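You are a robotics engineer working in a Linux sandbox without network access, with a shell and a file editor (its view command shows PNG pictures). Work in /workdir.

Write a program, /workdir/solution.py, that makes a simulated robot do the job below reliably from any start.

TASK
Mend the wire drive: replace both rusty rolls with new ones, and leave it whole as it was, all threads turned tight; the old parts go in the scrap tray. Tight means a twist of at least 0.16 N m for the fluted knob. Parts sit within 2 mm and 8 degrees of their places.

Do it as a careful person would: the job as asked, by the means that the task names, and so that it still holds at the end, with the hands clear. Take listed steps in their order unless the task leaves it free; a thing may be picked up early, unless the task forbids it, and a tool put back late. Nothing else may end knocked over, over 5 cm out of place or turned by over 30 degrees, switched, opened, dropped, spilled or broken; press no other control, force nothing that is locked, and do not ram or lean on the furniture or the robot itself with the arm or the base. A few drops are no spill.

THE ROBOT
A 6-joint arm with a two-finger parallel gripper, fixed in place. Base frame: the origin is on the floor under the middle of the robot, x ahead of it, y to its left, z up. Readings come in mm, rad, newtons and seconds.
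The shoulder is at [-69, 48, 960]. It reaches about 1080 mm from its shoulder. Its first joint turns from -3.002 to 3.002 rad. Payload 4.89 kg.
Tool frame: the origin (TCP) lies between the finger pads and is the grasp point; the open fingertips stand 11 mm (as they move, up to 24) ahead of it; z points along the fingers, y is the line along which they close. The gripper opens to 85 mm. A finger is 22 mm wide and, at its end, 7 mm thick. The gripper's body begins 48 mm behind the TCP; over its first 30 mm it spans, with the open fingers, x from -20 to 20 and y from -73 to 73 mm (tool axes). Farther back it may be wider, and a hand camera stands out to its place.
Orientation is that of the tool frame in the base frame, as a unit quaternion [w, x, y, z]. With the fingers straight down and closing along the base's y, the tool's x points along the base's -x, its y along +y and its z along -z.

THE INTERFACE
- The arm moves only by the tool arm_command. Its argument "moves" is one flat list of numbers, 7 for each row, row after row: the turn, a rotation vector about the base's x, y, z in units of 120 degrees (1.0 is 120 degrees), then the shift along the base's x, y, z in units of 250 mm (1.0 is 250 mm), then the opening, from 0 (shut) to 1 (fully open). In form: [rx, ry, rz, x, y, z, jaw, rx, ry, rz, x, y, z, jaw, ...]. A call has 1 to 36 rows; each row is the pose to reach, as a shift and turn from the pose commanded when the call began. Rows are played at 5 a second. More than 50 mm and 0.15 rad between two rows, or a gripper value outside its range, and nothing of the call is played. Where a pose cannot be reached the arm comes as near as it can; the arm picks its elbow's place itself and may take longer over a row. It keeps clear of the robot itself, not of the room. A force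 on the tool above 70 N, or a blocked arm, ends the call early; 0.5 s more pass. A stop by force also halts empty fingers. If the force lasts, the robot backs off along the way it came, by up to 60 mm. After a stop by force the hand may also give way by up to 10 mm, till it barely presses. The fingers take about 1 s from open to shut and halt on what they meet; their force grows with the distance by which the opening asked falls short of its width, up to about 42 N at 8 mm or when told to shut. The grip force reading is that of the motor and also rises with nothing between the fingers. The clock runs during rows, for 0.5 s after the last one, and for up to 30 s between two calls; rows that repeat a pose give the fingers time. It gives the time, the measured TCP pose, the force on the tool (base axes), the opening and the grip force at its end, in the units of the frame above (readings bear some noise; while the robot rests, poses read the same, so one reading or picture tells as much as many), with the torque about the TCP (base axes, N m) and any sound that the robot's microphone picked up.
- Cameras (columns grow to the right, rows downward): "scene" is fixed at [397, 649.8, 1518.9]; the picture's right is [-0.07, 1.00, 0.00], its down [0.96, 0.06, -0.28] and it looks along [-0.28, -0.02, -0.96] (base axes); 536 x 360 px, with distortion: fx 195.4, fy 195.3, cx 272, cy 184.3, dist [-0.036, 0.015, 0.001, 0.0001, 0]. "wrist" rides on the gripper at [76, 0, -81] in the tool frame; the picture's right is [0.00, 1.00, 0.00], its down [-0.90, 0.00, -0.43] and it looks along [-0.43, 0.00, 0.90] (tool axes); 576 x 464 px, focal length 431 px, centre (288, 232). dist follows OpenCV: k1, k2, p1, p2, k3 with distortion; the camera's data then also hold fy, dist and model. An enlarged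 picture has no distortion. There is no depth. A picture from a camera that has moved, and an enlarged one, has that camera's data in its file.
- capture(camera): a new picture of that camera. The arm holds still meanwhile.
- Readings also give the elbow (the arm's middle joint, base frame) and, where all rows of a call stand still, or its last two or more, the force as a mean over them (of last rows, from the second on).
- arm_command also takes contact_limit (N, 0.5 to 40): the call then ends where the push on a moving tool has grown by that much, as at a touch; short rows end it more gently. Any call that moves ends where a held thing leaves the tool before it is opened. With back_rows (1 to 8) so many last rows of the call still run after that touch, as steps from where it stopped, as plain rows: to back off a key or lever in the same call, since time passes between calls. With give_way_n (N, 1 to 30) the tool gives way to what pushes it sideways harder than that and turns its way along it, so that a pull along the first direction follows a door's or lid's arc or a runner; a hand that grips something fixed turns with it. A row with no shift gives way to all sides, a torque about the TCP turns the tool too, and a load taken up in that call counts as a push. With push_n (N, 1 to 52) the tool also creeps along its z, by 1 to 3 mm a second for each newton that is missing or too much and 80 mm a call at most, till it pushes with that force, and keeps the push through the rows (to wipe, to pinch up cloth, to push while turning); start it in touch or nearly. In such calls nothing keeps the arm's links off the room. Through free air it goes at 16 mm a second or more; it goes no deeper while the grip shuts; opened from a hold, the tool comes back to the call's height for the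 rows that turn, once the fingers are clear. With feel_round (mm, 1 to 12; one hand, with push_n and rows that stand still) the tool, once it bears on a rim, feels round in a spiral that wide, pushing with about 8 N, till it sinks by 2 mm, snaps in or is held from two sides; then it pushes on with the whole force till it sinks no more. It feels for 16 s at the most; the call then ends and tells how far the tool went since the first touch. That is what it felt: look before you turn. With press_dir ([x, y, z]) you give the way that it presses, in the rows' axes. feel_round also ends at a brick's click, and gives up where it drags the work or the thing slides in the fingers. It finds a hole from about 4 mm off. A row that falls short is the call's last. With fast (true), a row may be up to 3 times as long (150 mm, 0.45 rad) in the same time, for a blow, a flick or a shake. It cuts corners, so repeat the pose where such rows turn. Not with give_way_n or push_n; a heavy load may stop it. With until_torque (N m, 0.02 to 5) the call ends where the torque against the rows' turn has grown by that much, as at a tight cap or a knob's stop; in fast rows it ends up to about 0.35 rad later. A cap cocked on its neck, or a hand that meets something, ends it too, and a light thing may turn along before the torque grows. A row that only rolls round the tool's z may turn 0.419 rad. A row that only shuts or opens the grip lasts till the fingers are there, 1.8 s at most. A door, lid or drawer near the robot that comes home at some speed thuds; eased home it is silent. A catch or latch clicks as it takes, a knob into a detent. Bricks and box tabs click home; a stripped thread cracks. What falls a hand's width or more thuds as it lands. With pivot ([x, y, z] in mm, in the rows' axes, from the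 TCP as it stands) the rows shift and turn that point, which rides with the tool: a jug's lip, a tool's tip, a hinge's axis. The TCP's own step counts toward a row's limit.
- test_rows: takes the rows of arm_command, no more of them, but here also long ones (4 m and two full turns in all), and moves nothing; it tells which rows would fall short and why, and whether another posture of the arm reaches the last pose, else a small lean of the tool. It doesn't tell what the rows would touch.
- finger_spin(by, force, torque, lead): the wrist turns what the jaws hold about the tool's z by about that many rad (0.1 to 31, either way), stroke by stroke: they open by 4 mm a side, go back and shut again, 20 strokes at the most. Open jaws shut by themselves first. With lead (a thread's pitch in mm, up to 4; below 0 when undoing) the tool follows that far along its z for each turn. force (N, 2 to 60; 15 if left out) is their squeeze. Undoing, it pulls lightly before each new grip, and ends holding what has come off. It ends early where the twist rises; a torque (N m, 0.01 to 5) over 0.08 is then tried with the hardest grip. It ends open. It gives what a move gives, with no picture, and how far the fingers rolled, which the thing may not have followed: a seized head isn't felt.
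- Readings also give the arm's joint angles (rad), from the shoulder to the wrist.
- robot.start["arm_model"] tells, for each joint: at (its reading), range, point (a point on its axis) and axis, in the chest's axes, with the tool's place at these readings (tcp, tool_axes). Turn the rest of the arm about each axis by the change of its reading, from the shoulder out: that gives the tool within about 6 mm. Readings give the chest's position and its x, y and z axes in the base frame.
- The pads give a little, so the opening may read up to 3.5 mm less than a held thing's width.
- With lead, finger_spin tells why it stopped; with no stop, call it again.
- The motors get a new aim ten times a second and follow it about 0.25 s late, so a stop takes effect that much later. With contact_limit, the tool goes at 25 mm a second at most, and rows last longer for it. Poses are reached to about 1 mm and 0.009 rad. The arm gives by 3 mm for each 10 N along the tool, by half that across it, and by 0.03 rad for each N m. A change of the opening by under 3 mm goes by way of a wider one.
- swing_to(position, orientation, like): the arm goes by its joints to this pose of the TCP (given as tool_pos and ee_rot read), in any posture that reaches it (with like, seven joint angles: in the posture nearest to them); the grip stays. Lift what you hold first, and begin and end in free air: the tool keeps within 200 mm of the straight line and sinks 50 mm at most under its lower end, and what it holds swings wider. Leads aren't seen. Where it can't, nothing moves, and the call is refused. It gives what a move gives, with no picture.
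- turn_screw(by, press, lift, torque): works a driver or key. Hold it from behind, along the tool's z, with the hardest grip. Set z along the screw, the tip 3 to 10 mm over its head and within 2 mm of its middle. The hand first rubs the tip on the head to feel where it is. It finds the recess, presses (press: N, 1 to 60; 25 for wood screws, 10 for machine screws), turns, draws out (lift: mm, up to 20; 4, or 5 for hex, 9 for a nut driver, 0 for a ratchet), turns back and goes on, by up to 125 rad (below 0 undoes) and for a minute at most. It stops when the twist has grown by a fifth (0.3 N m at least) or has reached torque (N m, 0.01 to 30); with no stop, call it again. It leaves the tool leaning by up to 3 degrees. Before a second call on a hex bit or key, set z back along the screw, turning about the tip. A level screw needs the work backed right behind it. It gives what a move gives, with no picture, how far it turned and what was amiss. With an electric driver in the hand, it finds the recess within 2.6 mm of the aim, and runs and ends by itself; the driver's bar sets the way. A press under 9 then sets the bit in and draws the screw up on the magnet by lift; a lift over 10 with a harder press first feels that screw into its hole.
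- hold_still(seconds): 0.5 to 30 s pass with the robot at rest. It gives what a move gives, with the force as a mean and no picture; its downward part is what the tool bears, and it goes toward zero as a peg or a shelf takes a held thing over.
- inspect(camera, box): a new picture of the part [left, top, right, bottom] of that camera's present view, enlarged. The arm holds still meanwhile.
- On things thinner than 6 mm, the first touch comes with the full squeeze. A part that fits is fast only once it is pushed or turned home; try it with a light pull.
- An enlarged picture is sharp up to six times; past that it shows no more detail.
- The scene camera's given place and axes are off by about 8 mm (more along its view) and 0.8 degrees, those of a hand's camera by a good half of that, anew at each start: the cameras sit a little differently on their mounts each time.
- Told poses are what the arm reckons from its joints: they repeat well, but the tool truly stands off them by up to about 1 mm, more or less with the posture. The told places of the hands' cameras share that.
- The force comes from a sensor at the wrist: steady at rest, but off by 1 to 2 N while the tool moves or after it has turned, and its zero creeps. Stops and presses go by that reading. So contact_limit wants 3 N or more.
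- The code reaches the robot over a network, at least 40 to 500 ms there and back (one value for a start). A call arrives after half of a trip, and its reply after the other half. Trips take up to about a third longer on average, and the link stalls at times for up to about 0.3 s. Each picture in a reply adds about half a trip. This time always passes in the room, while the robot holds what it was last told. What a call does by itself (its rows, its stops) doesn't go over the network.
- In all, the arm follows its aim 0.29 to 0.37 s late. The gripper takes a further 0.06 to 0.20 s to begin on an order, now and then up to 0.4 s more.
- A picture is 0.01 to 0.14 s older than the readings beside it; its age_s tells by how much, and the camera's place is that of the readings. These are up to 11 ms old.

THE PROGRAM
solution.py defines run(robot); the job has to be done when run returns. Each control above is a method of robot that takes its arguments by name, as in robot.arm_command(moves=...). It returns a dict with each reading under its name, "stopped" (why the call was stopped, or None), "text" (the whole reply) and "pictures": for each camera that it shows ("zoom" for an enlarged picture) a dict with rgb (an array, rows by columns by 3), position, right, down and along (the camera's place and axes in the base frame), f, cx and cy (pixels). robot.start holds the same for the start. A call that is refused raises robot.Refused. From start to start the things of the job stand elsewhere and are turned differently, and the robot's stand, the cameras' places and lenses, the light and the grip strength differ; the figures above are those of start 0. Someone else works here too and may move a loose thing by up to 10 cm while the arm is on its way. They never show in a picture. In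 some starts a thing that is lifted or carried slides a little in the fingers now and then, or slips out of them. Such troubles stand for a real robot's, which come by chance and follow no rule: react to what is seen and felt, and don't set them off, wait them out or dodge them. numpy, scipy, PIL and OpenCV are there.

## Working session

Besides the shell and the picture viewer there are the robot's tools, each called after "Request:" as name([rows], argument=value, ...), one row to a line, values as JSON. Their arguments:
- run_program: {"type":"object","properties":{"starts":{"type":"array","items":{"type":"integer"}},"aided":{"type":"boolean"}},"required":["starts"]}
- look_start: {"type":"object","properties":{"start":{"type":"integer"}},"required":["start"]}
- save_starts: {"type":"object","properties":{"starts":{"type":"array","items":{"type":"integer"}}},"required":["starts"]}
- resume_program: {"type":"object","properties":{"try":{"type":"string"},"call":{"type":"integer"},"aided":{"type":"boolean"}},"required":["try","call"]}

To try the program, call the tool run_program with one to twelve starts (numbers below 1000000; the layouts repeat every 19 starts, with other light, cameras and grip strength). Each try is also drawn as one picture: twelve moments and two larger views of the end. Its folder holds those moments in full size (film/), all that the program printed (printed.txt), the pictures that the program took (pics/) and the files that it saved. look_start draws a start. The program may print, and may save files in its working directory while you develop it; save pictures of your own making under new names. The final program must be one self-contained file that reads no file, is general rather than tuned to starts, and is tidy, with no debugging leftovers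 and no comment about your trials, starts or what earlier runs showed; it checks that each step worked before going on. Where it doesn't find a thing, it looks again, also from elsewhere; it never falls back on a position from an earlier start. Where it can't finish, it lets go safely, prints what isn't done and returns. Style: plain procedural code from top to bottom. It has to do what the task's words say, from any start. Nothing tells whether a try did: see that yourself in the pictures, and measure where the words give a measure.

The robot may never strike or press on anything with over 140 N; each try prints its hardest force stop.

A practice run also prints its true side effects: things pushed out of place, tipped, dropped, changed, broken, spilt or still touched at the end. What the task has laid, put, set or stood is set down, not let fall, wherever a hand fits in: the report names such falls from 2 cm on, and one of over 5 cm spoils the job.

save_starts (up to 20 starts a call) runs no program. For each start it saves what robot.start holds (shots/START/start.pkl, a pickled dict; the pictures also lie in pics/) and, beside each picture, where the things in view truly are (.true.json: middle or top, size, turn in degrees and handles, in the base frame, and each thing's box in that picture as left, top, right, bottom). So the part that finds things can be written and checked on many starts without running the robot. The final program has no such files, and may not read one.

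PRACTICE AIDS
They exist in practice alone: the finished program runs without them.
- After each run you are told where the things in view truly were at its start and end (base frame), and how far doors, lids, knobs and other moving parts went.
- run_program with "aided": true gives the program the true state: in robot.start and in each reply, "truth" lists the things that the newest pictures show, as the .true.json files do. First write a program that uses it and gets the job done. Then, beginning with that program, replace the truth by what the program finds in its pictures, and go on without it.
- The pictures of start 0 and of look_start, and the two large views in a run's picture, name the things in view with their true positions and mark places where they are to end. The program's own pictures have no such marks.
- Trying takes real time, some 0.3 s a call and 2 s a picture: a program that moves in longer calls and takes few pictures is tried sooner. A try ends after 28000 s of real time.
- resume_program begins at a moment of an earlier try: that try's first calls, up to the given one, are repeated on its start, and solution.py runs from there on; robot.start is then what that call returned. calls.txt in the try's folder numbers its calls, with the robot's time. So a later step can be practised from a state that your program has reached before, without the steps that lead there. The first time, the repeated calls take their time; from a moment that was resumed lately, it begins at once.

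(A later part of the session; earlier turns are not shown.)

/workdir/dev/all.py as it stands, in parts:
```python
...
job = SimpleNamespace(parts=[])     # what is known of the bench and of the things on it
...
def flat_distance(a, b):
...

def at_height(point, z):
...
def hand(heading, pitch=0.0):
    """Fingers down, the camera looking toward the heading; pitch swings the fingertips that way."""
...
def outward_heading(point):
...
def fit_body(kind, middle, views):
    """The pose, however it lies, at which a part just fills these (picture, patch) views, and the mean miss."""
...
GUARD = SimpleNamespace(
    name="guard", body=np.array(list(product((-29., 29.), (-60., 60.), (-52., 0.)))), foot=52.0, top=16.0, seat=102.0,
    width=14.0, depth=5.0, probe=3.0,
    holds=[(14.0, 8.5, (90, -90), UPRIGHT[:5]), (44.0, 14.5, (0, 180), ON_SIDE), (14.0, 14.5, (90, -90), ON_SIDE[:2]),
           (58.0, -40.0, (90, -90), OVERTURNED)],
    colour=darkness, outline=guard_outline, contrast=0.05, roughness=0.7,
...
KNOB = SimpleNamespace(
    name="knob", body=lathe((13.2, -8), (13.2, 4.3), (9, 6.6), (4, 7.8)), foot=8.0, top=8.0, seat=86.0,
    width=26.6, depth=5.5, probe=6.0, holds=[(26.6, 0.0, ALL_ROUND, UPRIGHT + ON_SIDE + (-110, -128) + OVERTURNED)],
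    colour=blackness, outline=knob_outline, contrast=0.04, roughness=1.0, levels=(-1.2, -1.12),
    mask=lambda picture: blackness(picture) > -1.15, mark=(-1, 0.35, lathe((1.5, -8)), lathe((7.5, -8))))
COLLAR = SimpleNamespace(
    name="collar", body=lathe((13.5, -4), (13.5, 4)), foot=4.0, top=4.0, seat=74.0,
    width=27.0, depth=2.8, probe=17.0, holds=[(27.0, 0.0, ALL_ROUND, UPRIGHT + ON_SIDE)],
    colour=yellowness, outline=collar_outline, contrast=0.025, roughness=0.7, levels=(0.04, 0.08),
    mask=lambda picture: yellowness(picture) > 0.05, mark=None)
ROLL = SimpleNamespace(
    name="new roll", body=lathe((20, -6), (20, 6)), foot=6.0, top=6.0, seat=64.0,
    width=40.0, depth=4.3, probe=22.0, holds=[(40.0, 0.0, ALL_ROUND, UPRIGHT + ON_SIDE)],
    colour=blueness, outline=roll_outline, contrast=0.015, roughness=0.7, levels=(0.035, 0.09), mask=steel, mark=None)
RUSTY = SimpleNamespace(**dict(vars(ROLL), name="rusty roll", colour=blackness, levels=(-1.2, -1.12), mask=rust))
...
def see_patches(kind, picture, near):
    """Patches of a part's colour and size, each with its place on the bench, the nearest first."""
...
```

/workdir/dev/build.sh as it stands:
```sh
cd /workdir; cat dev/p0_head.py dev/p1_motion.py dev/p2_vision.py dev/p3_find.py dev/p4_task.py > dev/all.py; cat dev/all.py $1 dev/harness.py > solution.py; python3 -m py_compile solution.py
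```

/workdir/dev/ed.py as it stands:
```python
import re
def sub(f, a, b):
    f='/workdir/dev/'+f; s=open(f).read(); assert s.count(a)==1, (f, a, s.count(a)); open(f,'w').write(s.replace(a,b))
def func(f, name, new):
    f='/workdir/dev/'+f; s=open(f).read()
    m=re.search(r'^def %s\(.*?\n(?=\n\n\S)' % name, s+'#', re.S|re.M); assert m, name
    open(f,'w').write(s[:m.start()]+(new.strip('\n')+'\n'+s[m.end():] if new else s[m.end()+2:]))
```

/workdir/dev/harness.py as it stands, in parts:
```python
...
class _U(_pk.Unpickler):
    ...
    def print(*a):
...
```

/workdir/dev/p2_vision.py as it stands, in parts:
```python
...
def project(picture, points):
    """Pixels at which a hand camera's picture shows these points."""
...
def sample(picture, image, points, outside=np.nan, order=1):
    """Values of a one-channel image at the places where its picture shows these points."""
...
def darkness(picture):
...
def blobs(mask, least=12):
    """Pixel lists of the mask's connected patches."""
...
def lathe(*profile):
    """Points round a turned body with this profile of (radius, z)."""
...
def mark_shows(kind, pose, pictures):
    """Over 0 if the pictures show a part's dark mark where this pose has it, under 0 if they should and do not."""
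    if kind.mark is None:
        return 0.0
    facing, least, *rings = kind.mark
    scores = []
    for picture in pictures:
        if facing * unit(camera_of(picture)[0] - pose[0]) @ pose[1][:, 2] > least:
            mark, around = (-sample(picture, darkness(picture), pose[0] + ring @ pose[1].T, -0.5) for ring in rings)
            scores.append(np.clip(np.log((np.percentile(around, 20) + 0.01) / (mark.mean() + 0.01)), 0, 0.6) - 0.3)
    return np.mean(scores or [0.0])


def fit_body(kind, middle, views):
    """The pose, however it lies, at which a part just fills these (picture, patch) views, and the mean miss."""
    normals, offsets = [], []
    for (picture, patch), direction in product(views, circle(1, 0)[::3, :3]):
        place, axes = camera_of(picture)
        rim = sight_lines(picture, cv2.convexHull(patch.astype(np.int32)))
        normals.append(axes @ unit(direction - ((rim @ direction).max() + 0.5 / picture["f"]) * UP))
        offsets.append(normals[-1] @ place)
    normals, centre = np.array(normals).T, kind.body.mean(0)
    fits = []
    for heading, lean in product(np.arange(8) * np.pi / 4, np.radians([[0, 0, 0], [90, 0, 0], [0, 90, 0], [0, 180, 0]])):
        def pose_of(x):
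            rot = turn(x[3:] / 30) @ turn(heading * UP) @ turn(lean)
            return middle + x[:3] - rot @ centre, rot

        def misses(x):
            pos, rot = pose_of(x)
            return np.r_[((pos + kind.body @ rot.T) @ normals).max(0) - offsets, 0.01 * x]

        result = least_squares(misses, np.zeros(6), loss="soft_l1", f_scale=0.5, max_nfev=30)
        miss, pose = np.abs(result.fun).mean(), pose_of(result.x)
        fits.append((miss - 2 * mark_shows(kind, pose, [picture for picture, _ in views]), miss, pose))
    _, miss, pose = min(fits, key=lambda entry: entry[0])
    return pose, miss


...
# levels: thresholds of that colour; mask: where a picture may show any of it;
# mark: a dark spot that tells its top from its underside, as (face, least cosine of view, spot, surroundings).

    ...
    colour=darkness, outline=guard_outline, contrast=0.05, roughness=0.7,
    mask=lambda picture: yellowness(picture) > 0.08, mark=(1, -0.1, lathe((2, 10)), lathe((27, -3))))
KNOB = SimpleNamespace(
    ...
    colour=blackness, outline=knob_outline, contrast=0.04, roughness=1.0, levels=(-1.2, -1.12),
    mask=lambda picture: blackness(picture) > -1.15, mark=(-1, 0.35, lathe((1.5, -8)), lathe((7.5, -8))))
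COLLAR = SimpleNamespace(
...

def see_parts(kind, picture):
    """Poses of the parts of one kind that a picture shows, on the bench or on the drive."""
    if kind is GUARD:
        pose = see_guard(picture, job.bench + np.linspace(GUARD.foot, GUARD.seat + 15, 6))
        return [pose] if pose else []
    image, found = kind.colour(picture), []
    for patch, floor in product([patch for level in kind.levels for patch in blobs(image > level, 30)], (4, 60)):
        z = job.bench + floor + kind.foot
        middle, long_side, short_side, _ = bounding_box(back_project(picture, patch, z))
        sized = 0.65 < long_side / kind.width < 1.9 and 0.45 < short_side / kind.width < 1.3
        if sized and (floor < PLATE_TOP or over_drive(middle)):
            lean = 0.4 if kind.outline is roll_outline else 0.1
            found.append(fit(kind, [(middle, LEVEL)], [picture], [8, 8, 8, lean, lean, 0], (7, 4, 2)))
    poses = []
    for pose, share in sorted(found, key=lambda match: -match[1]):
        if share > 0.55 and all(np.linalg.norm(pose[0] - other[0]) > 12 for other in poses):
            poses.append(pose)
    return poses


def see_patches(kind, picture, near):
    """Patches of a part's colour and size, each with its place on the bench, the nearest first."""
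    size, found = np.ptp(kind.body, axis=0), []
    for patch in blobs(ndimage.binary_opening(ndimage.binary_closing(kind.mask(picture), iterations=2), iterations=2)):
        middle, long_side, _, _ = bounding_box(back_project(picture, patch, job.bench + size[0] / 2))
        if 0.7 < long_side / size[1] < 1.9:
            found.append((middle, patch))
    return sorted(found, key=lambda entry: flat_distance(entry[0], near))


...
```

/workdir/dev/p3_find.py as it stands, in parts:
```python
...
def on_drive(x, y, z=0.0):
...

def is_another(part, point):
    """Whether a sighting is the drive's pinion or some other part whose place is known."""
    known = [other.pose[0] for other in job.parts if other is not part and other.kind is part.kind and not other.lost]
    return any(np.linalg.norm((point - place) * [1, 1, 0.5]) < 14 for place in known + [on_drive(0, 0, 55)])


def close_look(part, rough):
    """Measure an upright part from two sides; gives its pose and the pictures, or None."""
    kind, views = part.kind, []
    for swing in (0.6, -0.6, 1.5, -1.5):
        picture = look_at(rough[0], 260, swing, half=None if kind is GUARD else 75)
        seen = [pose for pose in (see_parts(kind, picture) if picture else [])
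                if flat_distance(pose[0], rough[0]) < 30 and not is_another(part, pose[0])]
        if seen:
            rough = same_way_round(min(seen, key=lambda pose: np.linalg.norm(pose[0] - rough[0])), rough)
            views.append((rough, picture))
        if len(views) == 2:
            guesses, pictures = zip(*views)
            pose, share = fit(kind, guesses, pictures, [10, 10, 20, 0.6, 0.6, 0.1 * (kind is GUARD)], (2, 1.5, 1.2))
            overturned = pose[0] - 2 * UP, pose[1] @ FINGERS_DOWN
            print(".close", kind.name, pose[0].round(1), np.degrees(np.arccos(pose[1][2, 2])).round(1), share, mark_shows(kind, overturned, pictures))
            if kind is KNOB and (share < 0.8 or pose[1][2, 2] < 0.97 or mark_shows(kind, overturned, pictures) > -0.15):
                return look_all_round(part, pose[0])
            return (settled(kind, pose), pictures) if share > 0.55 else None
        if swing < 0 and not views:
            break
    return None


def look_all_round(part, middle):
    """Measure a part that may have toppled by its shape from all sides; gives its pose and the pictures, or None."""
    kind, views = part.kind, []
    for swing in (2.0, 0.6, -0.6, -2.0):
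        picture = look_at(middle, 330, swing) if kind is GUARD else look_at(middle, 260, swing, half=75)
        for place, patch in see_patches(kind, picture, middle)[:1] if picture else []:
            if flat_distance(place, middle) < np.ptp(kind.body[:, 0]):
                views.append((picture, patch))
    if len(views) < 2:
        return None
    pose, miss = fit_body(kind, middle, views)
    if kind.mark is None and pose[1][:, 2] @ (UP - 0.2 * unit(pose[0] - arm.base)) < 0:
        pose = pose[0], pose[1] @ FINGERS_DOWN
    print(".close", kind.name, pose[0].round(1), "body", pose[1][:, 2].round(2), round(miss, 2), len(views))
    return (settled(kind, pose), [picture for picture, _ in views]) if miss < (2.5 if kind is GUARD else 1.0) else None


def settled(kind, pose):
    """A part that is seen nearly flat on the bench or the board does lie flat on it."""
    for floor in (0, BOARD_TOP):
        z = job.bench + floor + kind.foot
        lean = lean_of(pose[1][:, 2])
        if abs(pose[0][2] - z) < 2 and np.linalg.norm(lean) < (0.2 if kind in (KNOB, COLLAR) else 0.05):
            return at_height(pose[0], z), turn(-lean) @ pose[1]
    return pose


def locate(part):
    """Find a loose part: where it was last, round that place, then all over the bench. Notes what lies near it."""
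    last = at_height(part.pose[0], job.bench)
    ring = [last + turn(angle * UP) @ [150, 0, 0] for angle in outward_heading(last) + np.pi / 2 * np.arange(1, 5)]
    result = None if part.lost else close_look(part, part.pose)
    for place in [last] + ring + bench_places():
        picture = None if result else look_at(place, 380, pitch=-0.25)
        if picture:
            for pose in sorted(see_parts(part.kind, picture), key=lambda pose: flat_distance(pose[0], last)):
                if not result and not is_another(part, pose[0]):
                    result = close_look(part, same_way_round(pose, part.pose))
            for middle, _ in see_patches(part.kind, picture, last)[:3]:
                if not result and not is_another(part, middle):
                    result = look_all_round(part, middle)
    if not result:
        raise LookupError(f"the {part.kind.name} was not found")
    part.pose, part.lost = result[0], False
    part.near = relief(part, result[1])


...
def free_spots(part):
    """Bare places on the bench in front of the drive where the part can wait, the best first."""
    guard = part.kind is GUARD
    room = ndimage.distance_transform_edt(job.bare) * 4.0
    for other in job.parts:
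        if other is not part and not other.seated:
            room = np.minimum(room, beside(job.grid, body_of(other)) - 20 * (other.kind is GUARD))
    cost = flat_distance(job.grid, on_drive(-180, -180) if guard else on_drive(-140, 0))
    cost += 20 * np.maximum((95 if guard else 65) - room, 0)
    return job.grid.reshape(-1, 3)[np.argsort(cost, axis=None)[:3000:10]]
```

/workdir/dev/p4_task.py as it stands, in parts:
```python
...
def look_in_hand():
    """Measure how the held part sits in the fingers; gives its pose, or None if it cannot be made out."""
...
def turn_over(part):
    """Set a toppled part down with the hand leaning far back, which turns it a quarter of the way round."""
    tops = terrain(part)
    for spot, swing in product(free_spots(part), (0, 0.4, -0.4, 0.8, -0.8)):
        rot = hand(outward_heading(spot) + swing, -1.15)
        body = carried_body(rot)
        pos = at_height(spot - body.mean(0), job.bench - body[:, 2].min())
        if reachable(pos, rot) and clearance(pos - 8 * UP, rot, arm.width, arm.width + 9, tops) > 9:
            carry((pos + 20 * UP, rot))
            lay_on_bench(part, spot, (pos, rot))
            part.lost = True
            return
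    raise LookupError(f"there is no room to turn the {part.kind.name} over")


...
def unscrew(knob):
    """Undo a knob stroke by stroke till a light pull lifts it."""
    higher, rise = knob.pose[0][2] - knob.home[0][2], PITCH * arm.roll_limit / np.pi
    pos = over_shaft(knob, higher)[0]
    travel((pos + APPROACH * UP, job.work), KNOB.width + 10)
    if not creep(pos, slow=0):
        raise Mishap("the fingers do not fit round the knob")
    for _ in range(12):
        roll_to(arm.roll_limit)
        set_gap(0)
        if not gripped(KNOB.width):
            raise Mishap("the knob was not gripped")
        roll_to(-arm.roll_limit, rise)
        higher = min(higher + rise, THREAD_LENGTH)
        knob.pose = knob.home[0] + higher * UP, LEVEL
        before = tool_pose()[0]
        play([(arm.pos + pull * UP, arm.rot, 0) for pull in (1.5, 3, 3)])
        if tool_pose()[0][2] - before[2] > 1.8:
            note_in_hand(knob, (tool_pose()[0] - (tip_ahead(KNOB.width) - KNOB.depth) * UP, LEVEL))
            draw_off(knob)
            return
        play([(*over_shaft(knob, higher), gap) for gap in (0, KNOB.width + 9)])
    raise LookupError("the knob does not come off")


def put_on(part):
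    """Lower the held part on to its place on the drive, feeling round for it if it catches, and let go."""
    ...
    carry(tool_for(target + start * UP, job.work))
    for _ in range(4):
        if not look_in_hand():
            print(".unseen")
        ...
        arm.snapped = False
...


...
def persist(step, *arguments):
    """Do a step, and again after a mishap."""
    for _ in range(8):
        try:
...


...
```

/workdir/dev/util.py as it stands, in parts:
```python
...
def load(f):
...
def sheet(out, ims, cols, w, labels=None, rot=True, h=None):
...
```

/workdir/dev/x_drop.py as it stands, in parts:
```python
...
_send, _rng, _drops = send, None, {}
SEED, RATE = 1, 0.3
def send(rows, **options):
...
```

```bash
cd /workdir && grep -n "^# " runs/023_start18/log.txt | sed -n '/scrap a rusty/,/put a collar/p' | cut -c1-150; python3 dev/inhand.py 'roll' runs/023_start18 | head -30
```

```text
198:# .step scrap a rusty roll 386.3
201:# .tray [542.9 140.8 740.6] -0.1
206:# .hand rusty roll [536.44 338.72 805.07] moved [ 0.17 -0.29 -0.52] [ 0.  -0.1  0. ] 0.94
216:# .tray [542.7 140.8 740.6] -0.0
217:# .step scrap a rusty roll 422.3
220:# .tray [542.6 140.8 740.6] -0.0
225:# .hand rusty roll [536.46 402.91 805.09] moved [-0.02 -0.17 -0.54] [ 0.  -0.2  0. ] 0.94
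229:# .drop rusty roll [  29. -216.   51.]
232:# Trying again: the rusty roll left the fingers.
237:# .tray [542.7 140.7 740.6] -0.2
244:# .close rusty roll [563.5 155.6 750.7] 0.3 1.0 0.0
245:# .step fit a new roll 463.5
250:# .close new roll [538.7 509.9 753.4] 22.3 1.0 0.0
251:# .plan new roll 4.3 3.7 [ 0.02  0.23 -0.97] (40.0, 54.0)
254:# .confirm new roll [-0.12 -0.49  0.  ] 1.0
260:# Trying again: the new roll left the fingers.
269:# .close new roll [527.7 501.9 746.7] 0.3 1.0 0.0
270:# .plan new roll 4.0 2.7 [-0. -0. -1.] (40.0, 54.0)
273:# .confirm new roll [-0.25 -0.22  0.  ] 1.0
279:# Trying again: the new roll left the fingers.
288:# .close new roll [526.1 502.1 746.6] 0.2 1.0 0.0
289:# .plan new roll 4.7 3.0 [-0.05 -0.15 -0.99] (40.0, 54.0)
292:# .confirm new roll [-0.15  0.16  0.  ] 1.0
297:# .drop new roll [-33. -32. 104.]
300:# Trying again: the new roll left the fingers.
309:# .close new roll [476.7 341.4 749. ] 7.2 1.0 0.0
310:# .plan new roll 3.4 5.3 [ 0.43 -0.   -0.9 ] (40.0, 54.0)
313:# .confirm new roll [-0.54 -0.04  0.  ] 0.7
319:# .hand new roll [536.88 335.68 842.84] moved [ 1.01 -0.38  3.06] [ 0.  11.7  0. ] 0.94
323:# .short new roll 40.85
326:# .short new roll 20.55 
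329:# .hand new roll [537.   333.27 848.68] moved [-0.3   0.19 -1.16] [  0.  -12.4   0. ] 1.0
333:# .short new roll 35.65
336:# .short new roll 21.05 
339:# .hand new roll [537.91 336.41 848.59] moved [-0.71 -0.23 -1.01] [ 0.  -5.1  0. ] 1.0
343:# .short new roll 22.47
346:# .short new roll 17.67 
349:# .hand new roll [536.19 335.93 847.6 ] moved [-0.16 -0.14 -0.46] [ 0.  -2.5  0. ] 1.0
353:# .short new roll 21.81
356:# .short new roll 13.21 
360:# .hand new roll [264.25 446.3  766.45] moved [ 0.29 -0.16  0.22] [ 0.  -0.9  0. ] 1.0
365:# Trying again: the new roll does not go on.
368:# .plan new roll 10.0 0.9 [ 0.  0. -1.] (40.0, 54.0)
371:# .confirm new roll [-0.21  2.77  0.  ] 1.0
378:# .hand new roll [537.03 338.96 844.84] moved [ 0.2  -0.15 -0.59] [-0.  -0.2 -0. ] 1.0
382:# Trying again: the new roll left the fingers.
389:# .hand new roll [536.47 338.54 805.08] moved [ 0.18 -0.03 -0.53] [-0.  -0.2 -0. ] 0.9
393:# .hand new roll [536.92 338.47 844.06] moved [ 0.06 -0.22 -0.28] [-0.   0.2  0. ] 1.0
397:# .short new roll 0.51 
403:# .felt new roll -0.27
404:# .step fit a new roll 714.5
409:# .close new roll [445.8 670.  746.7] 0.3 1.0 0.0
410:# .plan new roll 6.9 0.9 [-0. -0. -1.] (40.0, 54.0)
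413:# .confirm new roll [0.13 0.28 0.  ] 1.0
420:# .hand new roll [536.67 402.28 844.93] moved [ 0.37 -0.12 -0.28] [ 0.  -0.2 -0. ] 1.0
424:# .short new roll 0.58 
430:# .felt new roll -0.27
431:# .step put a collar back 758.1
== runs/023_start18
177 hand rusty roll [536.44 338.72 805.07] true ([535.0, 338.0, 804.0], 0)  moved [ 0.17 -0.29 -0.52] [ 0.  -0.1  0. ] 0.94
192 hand rusty roll [536.46 402.91 805.09] true ([535.0, 402.0, 804.0], 0)  moved [-0.02 -0.17 -0.54] [ 0.  -0.2  0. ] 0.94
207 close rusty roll [563.5 155.6 750.7] true ([562.0, 155.0, 750.0], 0)  0.3 1.0 0.0
211 close new roll [538.7 509.9 753.4] true ([537.0, 509.0, 753.0], 22)  22.3 1.0 0.0
226 close new roll [527.7 501.9 746.7] true ([526.0, 501.0, 746.0], 0)  0.3 1.0 0.0
241 close new roll [526.1 502.1 746.6] true ([525.0, 501.0, 746.0], 0)  0.2 1.0 0.0
257 close new roll [476.7 341.4 749. ] true ([475.0, 341.0, 748.0], 172)  7.2 1.0 0.0
264 hand new roll [536.88 335.68 842.84] true ([536.0, 339.0, 842.0], 133)  moved [ 1.01 -0.38  3.06] [ 0.  11.7  0. ] 0.94
     # .short new roll 40.85
     # .short new roll 20.55
271 hand new roll [537.   333.27 848.68] true ([536.0, 335.0, 848.0], 139)  moved [-0.3   0.19 -1.16] [  0.  -12.4   0. ] 1.0
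     # .short new roll 35.65
     # .short new roll 21.05
278 hand new roll [537.91 336.41 848.59] true ([537.0, 337.0, 848.0], 154)  moved [-0.71 -0.23 -1.01] [ 0.  -5.1  0. ] 1.0
     # .short new roll 22.47
     # .short new roll 17.67
285 hand new roll [536.19 335.93 847.6 ] true ([535.0, 336.0, 847.0], 160)  moved [-0.16 -0.14 -0.46] [ 0.  -2.5  0. ] 1.0
     # .short new roll 21.81
     # .short new roll 13.21
293 hand new roll [264.25 446.3  766.45] true ([263.0, 446.0, 766.0], 161)  moved [ 0.29 -0.16  0.22] [ 0.  -0.9  0. ] 1.0
307 hand new roll [537.03 338.96 844.84] true ([536.0, 338.0, 844.0], 180)  moved [ 0.2  -0.15 -0.59] [-0.  -0.2 -0. ] 1.0
316 hand new roll [536.47 338.54 805.08] true ([535.0, 338.0, 804.0], 180)  moved [ 0.18 -0.03 -0.53] [-0.  -0.2 -0. ] 0.9
319 hand new roll [536.92 338.47 844.06] true ([536.0, 338.0, 843.0], 180)  moved [ 0.06 -0.22 -0.28] [-0.   0.2  0. ] 1.0
     # .short new roll 0.51
331 close new roll [445.8 670.  746.7] true None  0.3 1.0 0.0
339 hand new roll [536.67 402.28 844.93] true None  moved [ 0.37 -0.12 -0.28] [ 0.  -0.2 -0. ] 1.0
     # .short new roll 0.58
```

```bash
cd /workdir && cat dev/util.py | head -40; cat > dev/t7.py <<'E'
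# offline check of look_all_round on recorded views
import sys,re,glob,pickle,time; sys.path.insert(0,'/workdir/dev')
import all as A; from all import *
from util import load
K={k.name:k for k in (GUARD,KNOB,COLLAR,ROLL,RUSTY)}
names={'guard':'guard','knob':'knob','collar':'collar','new roll':'new roll','rusty roll':'rusty'}
class U(pickle.Unpickler):
    def persistent_load(self,n): return K.get(n)
def cases(dirs):
    for d in dirs:
        L=open(d+'/log.txt').read().split('\n'); pics=[]; done=[]
        for l in L:
            if 'look_all_round' in l and 'PIC' in l: pics=(pics if len(pics)<4 else [])+[int(l.split()[0])]
            m=re.match(r'# \.close (.*?) \[(.*?)\] body',l)
            if m:
                at=np.array(m[2].split(),float)
                if all(np.linalg.norm(at-o)>8 for o in done):
                    done.append(at); yield d,K[m[1]],at,pics
                pics=[]
def setup(d,n):
    s=max(int(f[-6:-3]) for f in glob.glob(d+'/state*.pk') if int(f[-6:-3])<=n)
    a,j=U(open(d+'/state%03d.pk'%s,'rb')).load(); vars(arm).update(a); vars(job).update(j)
if __name__=='__main__':
  for d,kind,at,pics in cases(sys.argv[1:]):
    setup(d,pics[0]); P=[load(d+'/v%03d.pkl'%n) for n in pics]
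    T=[t for p in P for t in p['truth'] if names[kind.name] in t['name']]
    t=min(T,key=lambda t:np.linalg.norm(t['centre']-at),default=None)
    real=t and np.linalg.norm(t['centre']-at)<(45 if kind is GUARD else 12)
    middle=at_height(t['centre'] if real else at,job.bench+np.ptp(kind.body[:,0])/2)
    views=[(p,patch) for p in P for place,patch in see_patches(kind,p,middle)[:1] if flat_distance(place,middle)<np.ptp(kind.body[:,0])]
    if len(views)<2: print(d[-7:],pics[0],kind.name,'real' if real else 'FALSE','few views'); continue
    t0=time.time(); pose,miss=fit_body(kind,middle,views)
    c=pose[0]-(18 if kind is GUARD else 0)*pose[1][:,2]
    print(d[-7:],pics[0],kind.name,len(views),'q %.2f'%miss,('err',(c-t['centre']).round(0),'tilt %.0f/%.0f'%(np.degrees(np.arccos(pose[1][2,2])),t['tilt'])) if real else 'FALSE')
E
python3 dev/t7.py runs/023*
```

```text
import pickle, cv2, numpy as np, glob, os
def load(f):
    p = pickle.load(open(f, 'rb'))
    if 'png' in p: p['rgb'] = cv2.imdecode(p['png'], 1)
    return p
def sheet(out, ims, cols, w, labels=None, rot=True, h=None):
    h = h or int(w*464/576); L = []
    for n, i in enumerate(ims):
        if i.ndim == 2: i = np.dstack([i]*3)
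        i = i[:, :, ::-1]
        if rot: i = i[::-1, ::-1]
        k = min(w/i.shape[1], h/i.shape[0])
        i = cv2.resize(np.ascontiguousarray(i), None, fx=k, fy=k, interpolation=cv2.INTER_AREA if k < 1 else cv2.INTER_CUBIC)
        c = np.zeros((h, w, 3), np.uint8); c[:i.shape[0], :i.shape[1]] = i[:h, :w]
        if labels: cv2.putText(c, str(labels[n]), (2, 12), 0, 0.4, (0, 255, 255), 1)
        L.append(c)
    while len(L) % cols: L.append(L[0]*0)
    cv2.imwrite(out, np.vstack([np.hstack(L[i:i+cols]) for i in range(0, len(L), cols)]))
_start0 138 knob 3 q 0.83 ('err', array([ 2., -0.,  1.]), 'tilt 13/11')
_start1 239 rusty roll 3 q 2.80 ('err', array([ 5., -2., -7.]), 'tilt 88/60')
start10 476 knob 4 q 0.21 ('err', array([ 1.,  1., -2.]), 'tilt 177/180')
start10 499 knob 4 q 0.32 ('err', array([ 0., -0., -1.]), 'tilt 89/90')
start12 565 guard 4 q 0.78 ('err', array([ 2., -1., -1.]), 'tilt 142/142')
start12 587 guard 4 q 1.24 ('err', array([ 2., -1., -1.]), 'tilt 91/90')
_start3 33 guard 4 q 0.89 ('err', array([ 1.,  1., -2.]), 'tilt 92/90')
_start5 48 guard 4 q 1.01 ('err', array([18., -0., -2.]), 'tilt 89/90')
_start6 206 rusty roll 4 q 3.48 ('err', array([-0., -0.,  1.]), 'tilt 90/92')
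_start6 214 rusty roll 2 q 4.79 FALSE
_start6 222 rusty roll 4 q 1.86 ('err', array([ 1., -0., -1.]), 'tilt 142/0')
_start7 142 knob 2 q 5.11 FALSE
_start7 150 knob FALSE few views
_start7 196 knob 2 q 5.63 FALSE
_start7 213 knob 3 q 3.66 FALSE
_start7 271 knob 3 q 4.80 FALSE
_start7 287 knob 2 q 3.08 FALSE
_start7 393 knob FALSE few views
_start8 147 collar 4 q 1.03 ('err', array([-1.,  0.,  0.]), 'tilt 89/90')
_start8 155 collar 2 q 0.77 FALSE
_start9 119 knob 4 q 0.29 ('err', array([ 0.,  1., -0.]), 'tilt 90/90')
```

```bash
cd /workdir && cat > dev/t8.py <<'E'
from t7 import *
from util import sheet
ims=[]
for d,kind,ns in (('runs/023_start1',RUSTY,(239,241,243,245)),('runs/023_start6',RUSTY,(206,208,210,212)),('runs/023_start8',COLLAR,(147,149,151,153))):
    setup(d,ns[0])
    for n in ns:
        p=load(d+'/v%03d.pkl'%n); im=p['rgb'].copy()
        m=ndimage.binary_opening(ndimage.binary_closing(kind.mask(p), iterations=2), iterations=2)
        im[m^ndimage.binary_erosion(m,iterations=2)]=(0,255,0); ims.append(im[90:374,118:458])
sheet('/tmp/a.png',ims,4,300,None,False)
E
cd dev; sed -i "s#'runs/#'/workdir/runs/#g" t8.py; python3 t8.py
```

```text
(no output)
```

View /tmp/a.png

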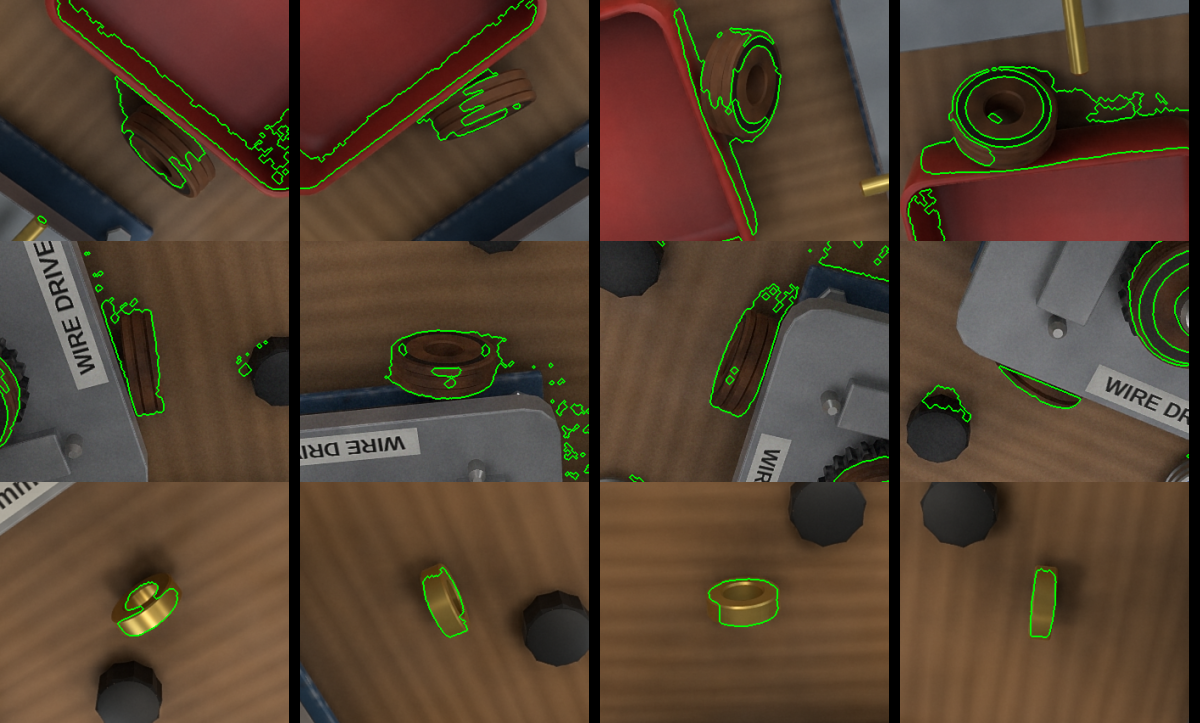

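```bash
cd /workdir/dev && python3 - <<'E'
from ed import *
sub('p2_vision.py','''            mark, around = (-sample(picture, darkness(picture), pose[0] + ring @ pose[1].T, -0.5) for ring in rings)
            scores.append(np.clip(np.log((np.percentile(around, 20) + 0.01) / (mark.mean() + 0.01)), 0, 0.6) - 0.3)''',
'''            mark, around = (0.01 - sample(picture, darkness(picture), pose[0] + ring @ pose[1].T, -1) for ring in rings)
            scores.append(np.clip(np.log(np.percentile(around, 20) / mark.mean()) / depth, 0, 1) - 0.5)''')
sub('p2_vision.py','facing, least, *rings = kind.mark','facing, least, depth, *rings = kind.mark')
sub('p2_vision.py','mark=(1, -0.1, lathe((2, 10)), lathe((27, -3))))','mark=(1, -0.1, 1.2, lathe((2, 10)), lathe((27, -3))))')
sub('p2_vision.py','mark=(-1, 0.35, lathe','mark=(-1, 0.35, 0.6, lathe')
sub('p2_vision.py','as (face, least cosine of view, spot, surroundings)','as (face, least cosine of view, depth, spot, surroundings)')
sub('p2_vision.py','miss, pose = np.abs(result.fun).mean(), pose_of(result.x)','miss, pose = np.abs(result.fun[:-6]), pose_of(result.x)')
sub('p2_vision.py','fits.append((miss - 2 * mark_shows(kind, pose, [picture for picture, _ in views]), miss, pose))','fits.append((miss.mean() - 2 * mark_shows(kind, pose, [view[0] for view in views]), np.median(miss), pose))')
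sub('p2_vision.py','and the mean miss.','and the median miss.')
sub('p3_find.py','mark_shows(kind, overturned, pictures) > -0.15','mark_shows(kind, overturned, pictures) > -0.25')
E
bash build.sh; python3 t7.py ../runs/023*
```

```text
_start0 138 knob 3 q 0.35 ('err', array([ 2., -0.,  1.]), 'tilt 13/11')
_start1 239 rusty roll 3 q 2.04 ('err', array([ 5., -2., -7.]), 'tilt 93/60')
start10 476 knob 4 q 0.14 ('err', array([ 1.,  1., -2.]), 'tilt 177/180')
start10 499 knob 4 q 0.25 ('err', array([ 0., -0., -1.]), 'tilt 89/90')
start12 565 guard 4 q 0.69 ('err', array([ 2., -1., -1.]), 'tilt 142/142')
start12 587 guard 4 q 0.80 ('err', array([ 2., -1., -1.]), 'tilt 91/90')
_start3 33 guard 4 q 0.52 ('err', array([ 1.,  1., -2.]), 'tilt 92/90')
_start5 48 guard 4 q 0.77 ('err', array([ 2.,  0., -2.]), 'tilt 91/90')
_start6 206 rusty roll 4 q 0.86 ('err', array([-0., -0.,  1.]), 'tilt 90/92')
_start6 214 rusty roll 2 q 4.05 FALSE
_start6 222 rusty roll 4 q 0.68 ('err', array([ 1., -0., -1.]), 'tilt 142/0')
_start7 142 knob 2 q 1.82 FALSE
_start7 150 knob FALSE few views
_start7 196 knob 2 q 5.03 FALSE
_start7 213 knob 3 q 2.91 FALSE
_start7 271 knob 3 q 3.37 FALSE
_start7 287 knob 2 q 2.65 FALSE
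_start7 393 knob FALSE few views
_start8 147 collar 4 q 0.83 ('err', array([-1.,  0.,  0.]), 'tilt 91/90')
_start8 155 collar 2 q 0.76 FALSE
_start9 119 knob 4 q 0.26 ('err', array([ 0.,  1., -0.]), 'tilt 90/90')
```

```bash
cd /workdir/dev && python3 - <<'E'
from ed import *
sub('p2_vision.py','''def see_parts(kind, picture):''','''def unbooked(kind, picture):
    """Mask of the pixels that show no part of this kind whose place is known."""
    mask = np.ones(picture["rgb"].shape[:2], np.uint8)
    for part in job.parts:
        if part.kind is kind and not part.lost:
            pixels = project(picture, part.pose[0] + 1.12 * kind.body @ part.pose[1].T)
            cv2.fillConvexPoly(mask, cv2.convexHull(pixels.astype(np.int32)), 0)
    return mask > 0


def see_parts(kind, picture):''')
sub('p2_vision.py','''    image, found = kind.colour(picture), []
    for patch, floor in product([patch for level in kind.levels for patch in blobs(image > level, 30)], (4, 60)):''','''    image, found = np.where(unbooked(kind, picture), kind.colour(picture), -np.inf), []
    for patch, floor in product([patch for level in kind.levels for patch in blobs(image > level, 30)], (4, 60)):''')
sub('p2_vision.py','''    for patch in blobs(ndimage.binary_opening(ndimage.binary_closing(kind.mask(picture), iterations=2), iterations=2)):
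''','''    mask = ndimage.binary_closing(kind.mask(picture), iterations=2) & unbooked(kind, picture)
    for patch in blobs(ndimage.binary_opening(mask, iterations=2)):
''')
func('p3_find.py','is_another','''
def is_another(part, point):
    """Whether a sighting is the drive's pinion, its brass wire guide or a like part whose place is known."""
    known = [other.pose[0] for other in job.parts if other.kind is part.kind and not other.lost]
    known += [on_drive(0, 0, 55), on_drive(20, 0, 64)]
    return any(np.linalg.norm((point - place) * [1, 1, 0.5]) < 12 for place in known)
''')
sub('p3_find.py','''    return (settled(kind, pose), [picture for picture, _ in views]) if miss < (2.5 if kind is GUARD else 1.0) else None
''','''    if miss > (2.0 if kind is GUARD else 1.3) or is_another(part, pose[0]):
        return None
    return settled(kind, pose), [picture for picture, _ in views]
''')
sub('p3_find.py','''if abs(pose[0][2] - z) < 2 and np.linalg.norm(lean) < (0.2 if''','''if abs(pose[0][2] - z) < 2.2 and np.linalg.norm(lean) < (0.4 if''')
sub('p3_find.py','''    result = None if part.lost else close_look(part, part.pose)
''','''    expected, part.lost = not part.lost, True
    result = expected and close_look(part, part.pose)
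''')
sub('p3_find.py','''    cost = flat_distance(job.grid, on_drive(-180, -180) if guard else on_drive(-140, 0))
''','''    wanted = on_drive(-180, -180) if guard else on_drive(-230 if part.kind is KNOB else -155, 40 * part.side)
    cost = flat_distance(job.grid, wanted)
''')
sub('p4_task.py','''    for spot, swing in product(free_spots(part), (0, 0.4, -0.4, 0.8, -0.8)):
        rot = hand(outward_heading(spot) + swing, -1.15)''','''    for pitch, spot, swing in product((-1.15, -1.0, -0.85), free_spots(part), (0, 0.4, -0.4, 0.8, -0.8)):
        rot = hand(outward_heading(spot) + swing, pitch)''')
sub('p4_task.py','''    for _ in range(4):
        if not look_in_hand():''','''    for _ in range(2):
        if not look_in_hand():''')
sub('p4_task.py','for _ in range(8):','for _ in range(12):')
sub('x_drop.py','SEED, RATE = 1, 0.3','SEED, RATE = 2, 0.3')
E
cd ..; bash dev/build.sh dev/x_drop.py; cd dev; cat > t9.py <<'E'
from t7 import *
d='/workdir/runs/023_start7'; setup(d,118); p=load(d+'/v118.pkl')
print([q[0].round(1) for q in see_parts(KNOB,p)], [m.round(1) for m,_ in see_patches(KNOB,p,np.array([380,380,0]))])
E
python3 t9.py
```

```text
[array([381.9, 381.8, 761.9]), array([525.2, 520.7, 749.6])] [array([381.5, 386.3, 753.6]), array([514.9, 492.2, 753.6])]
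```

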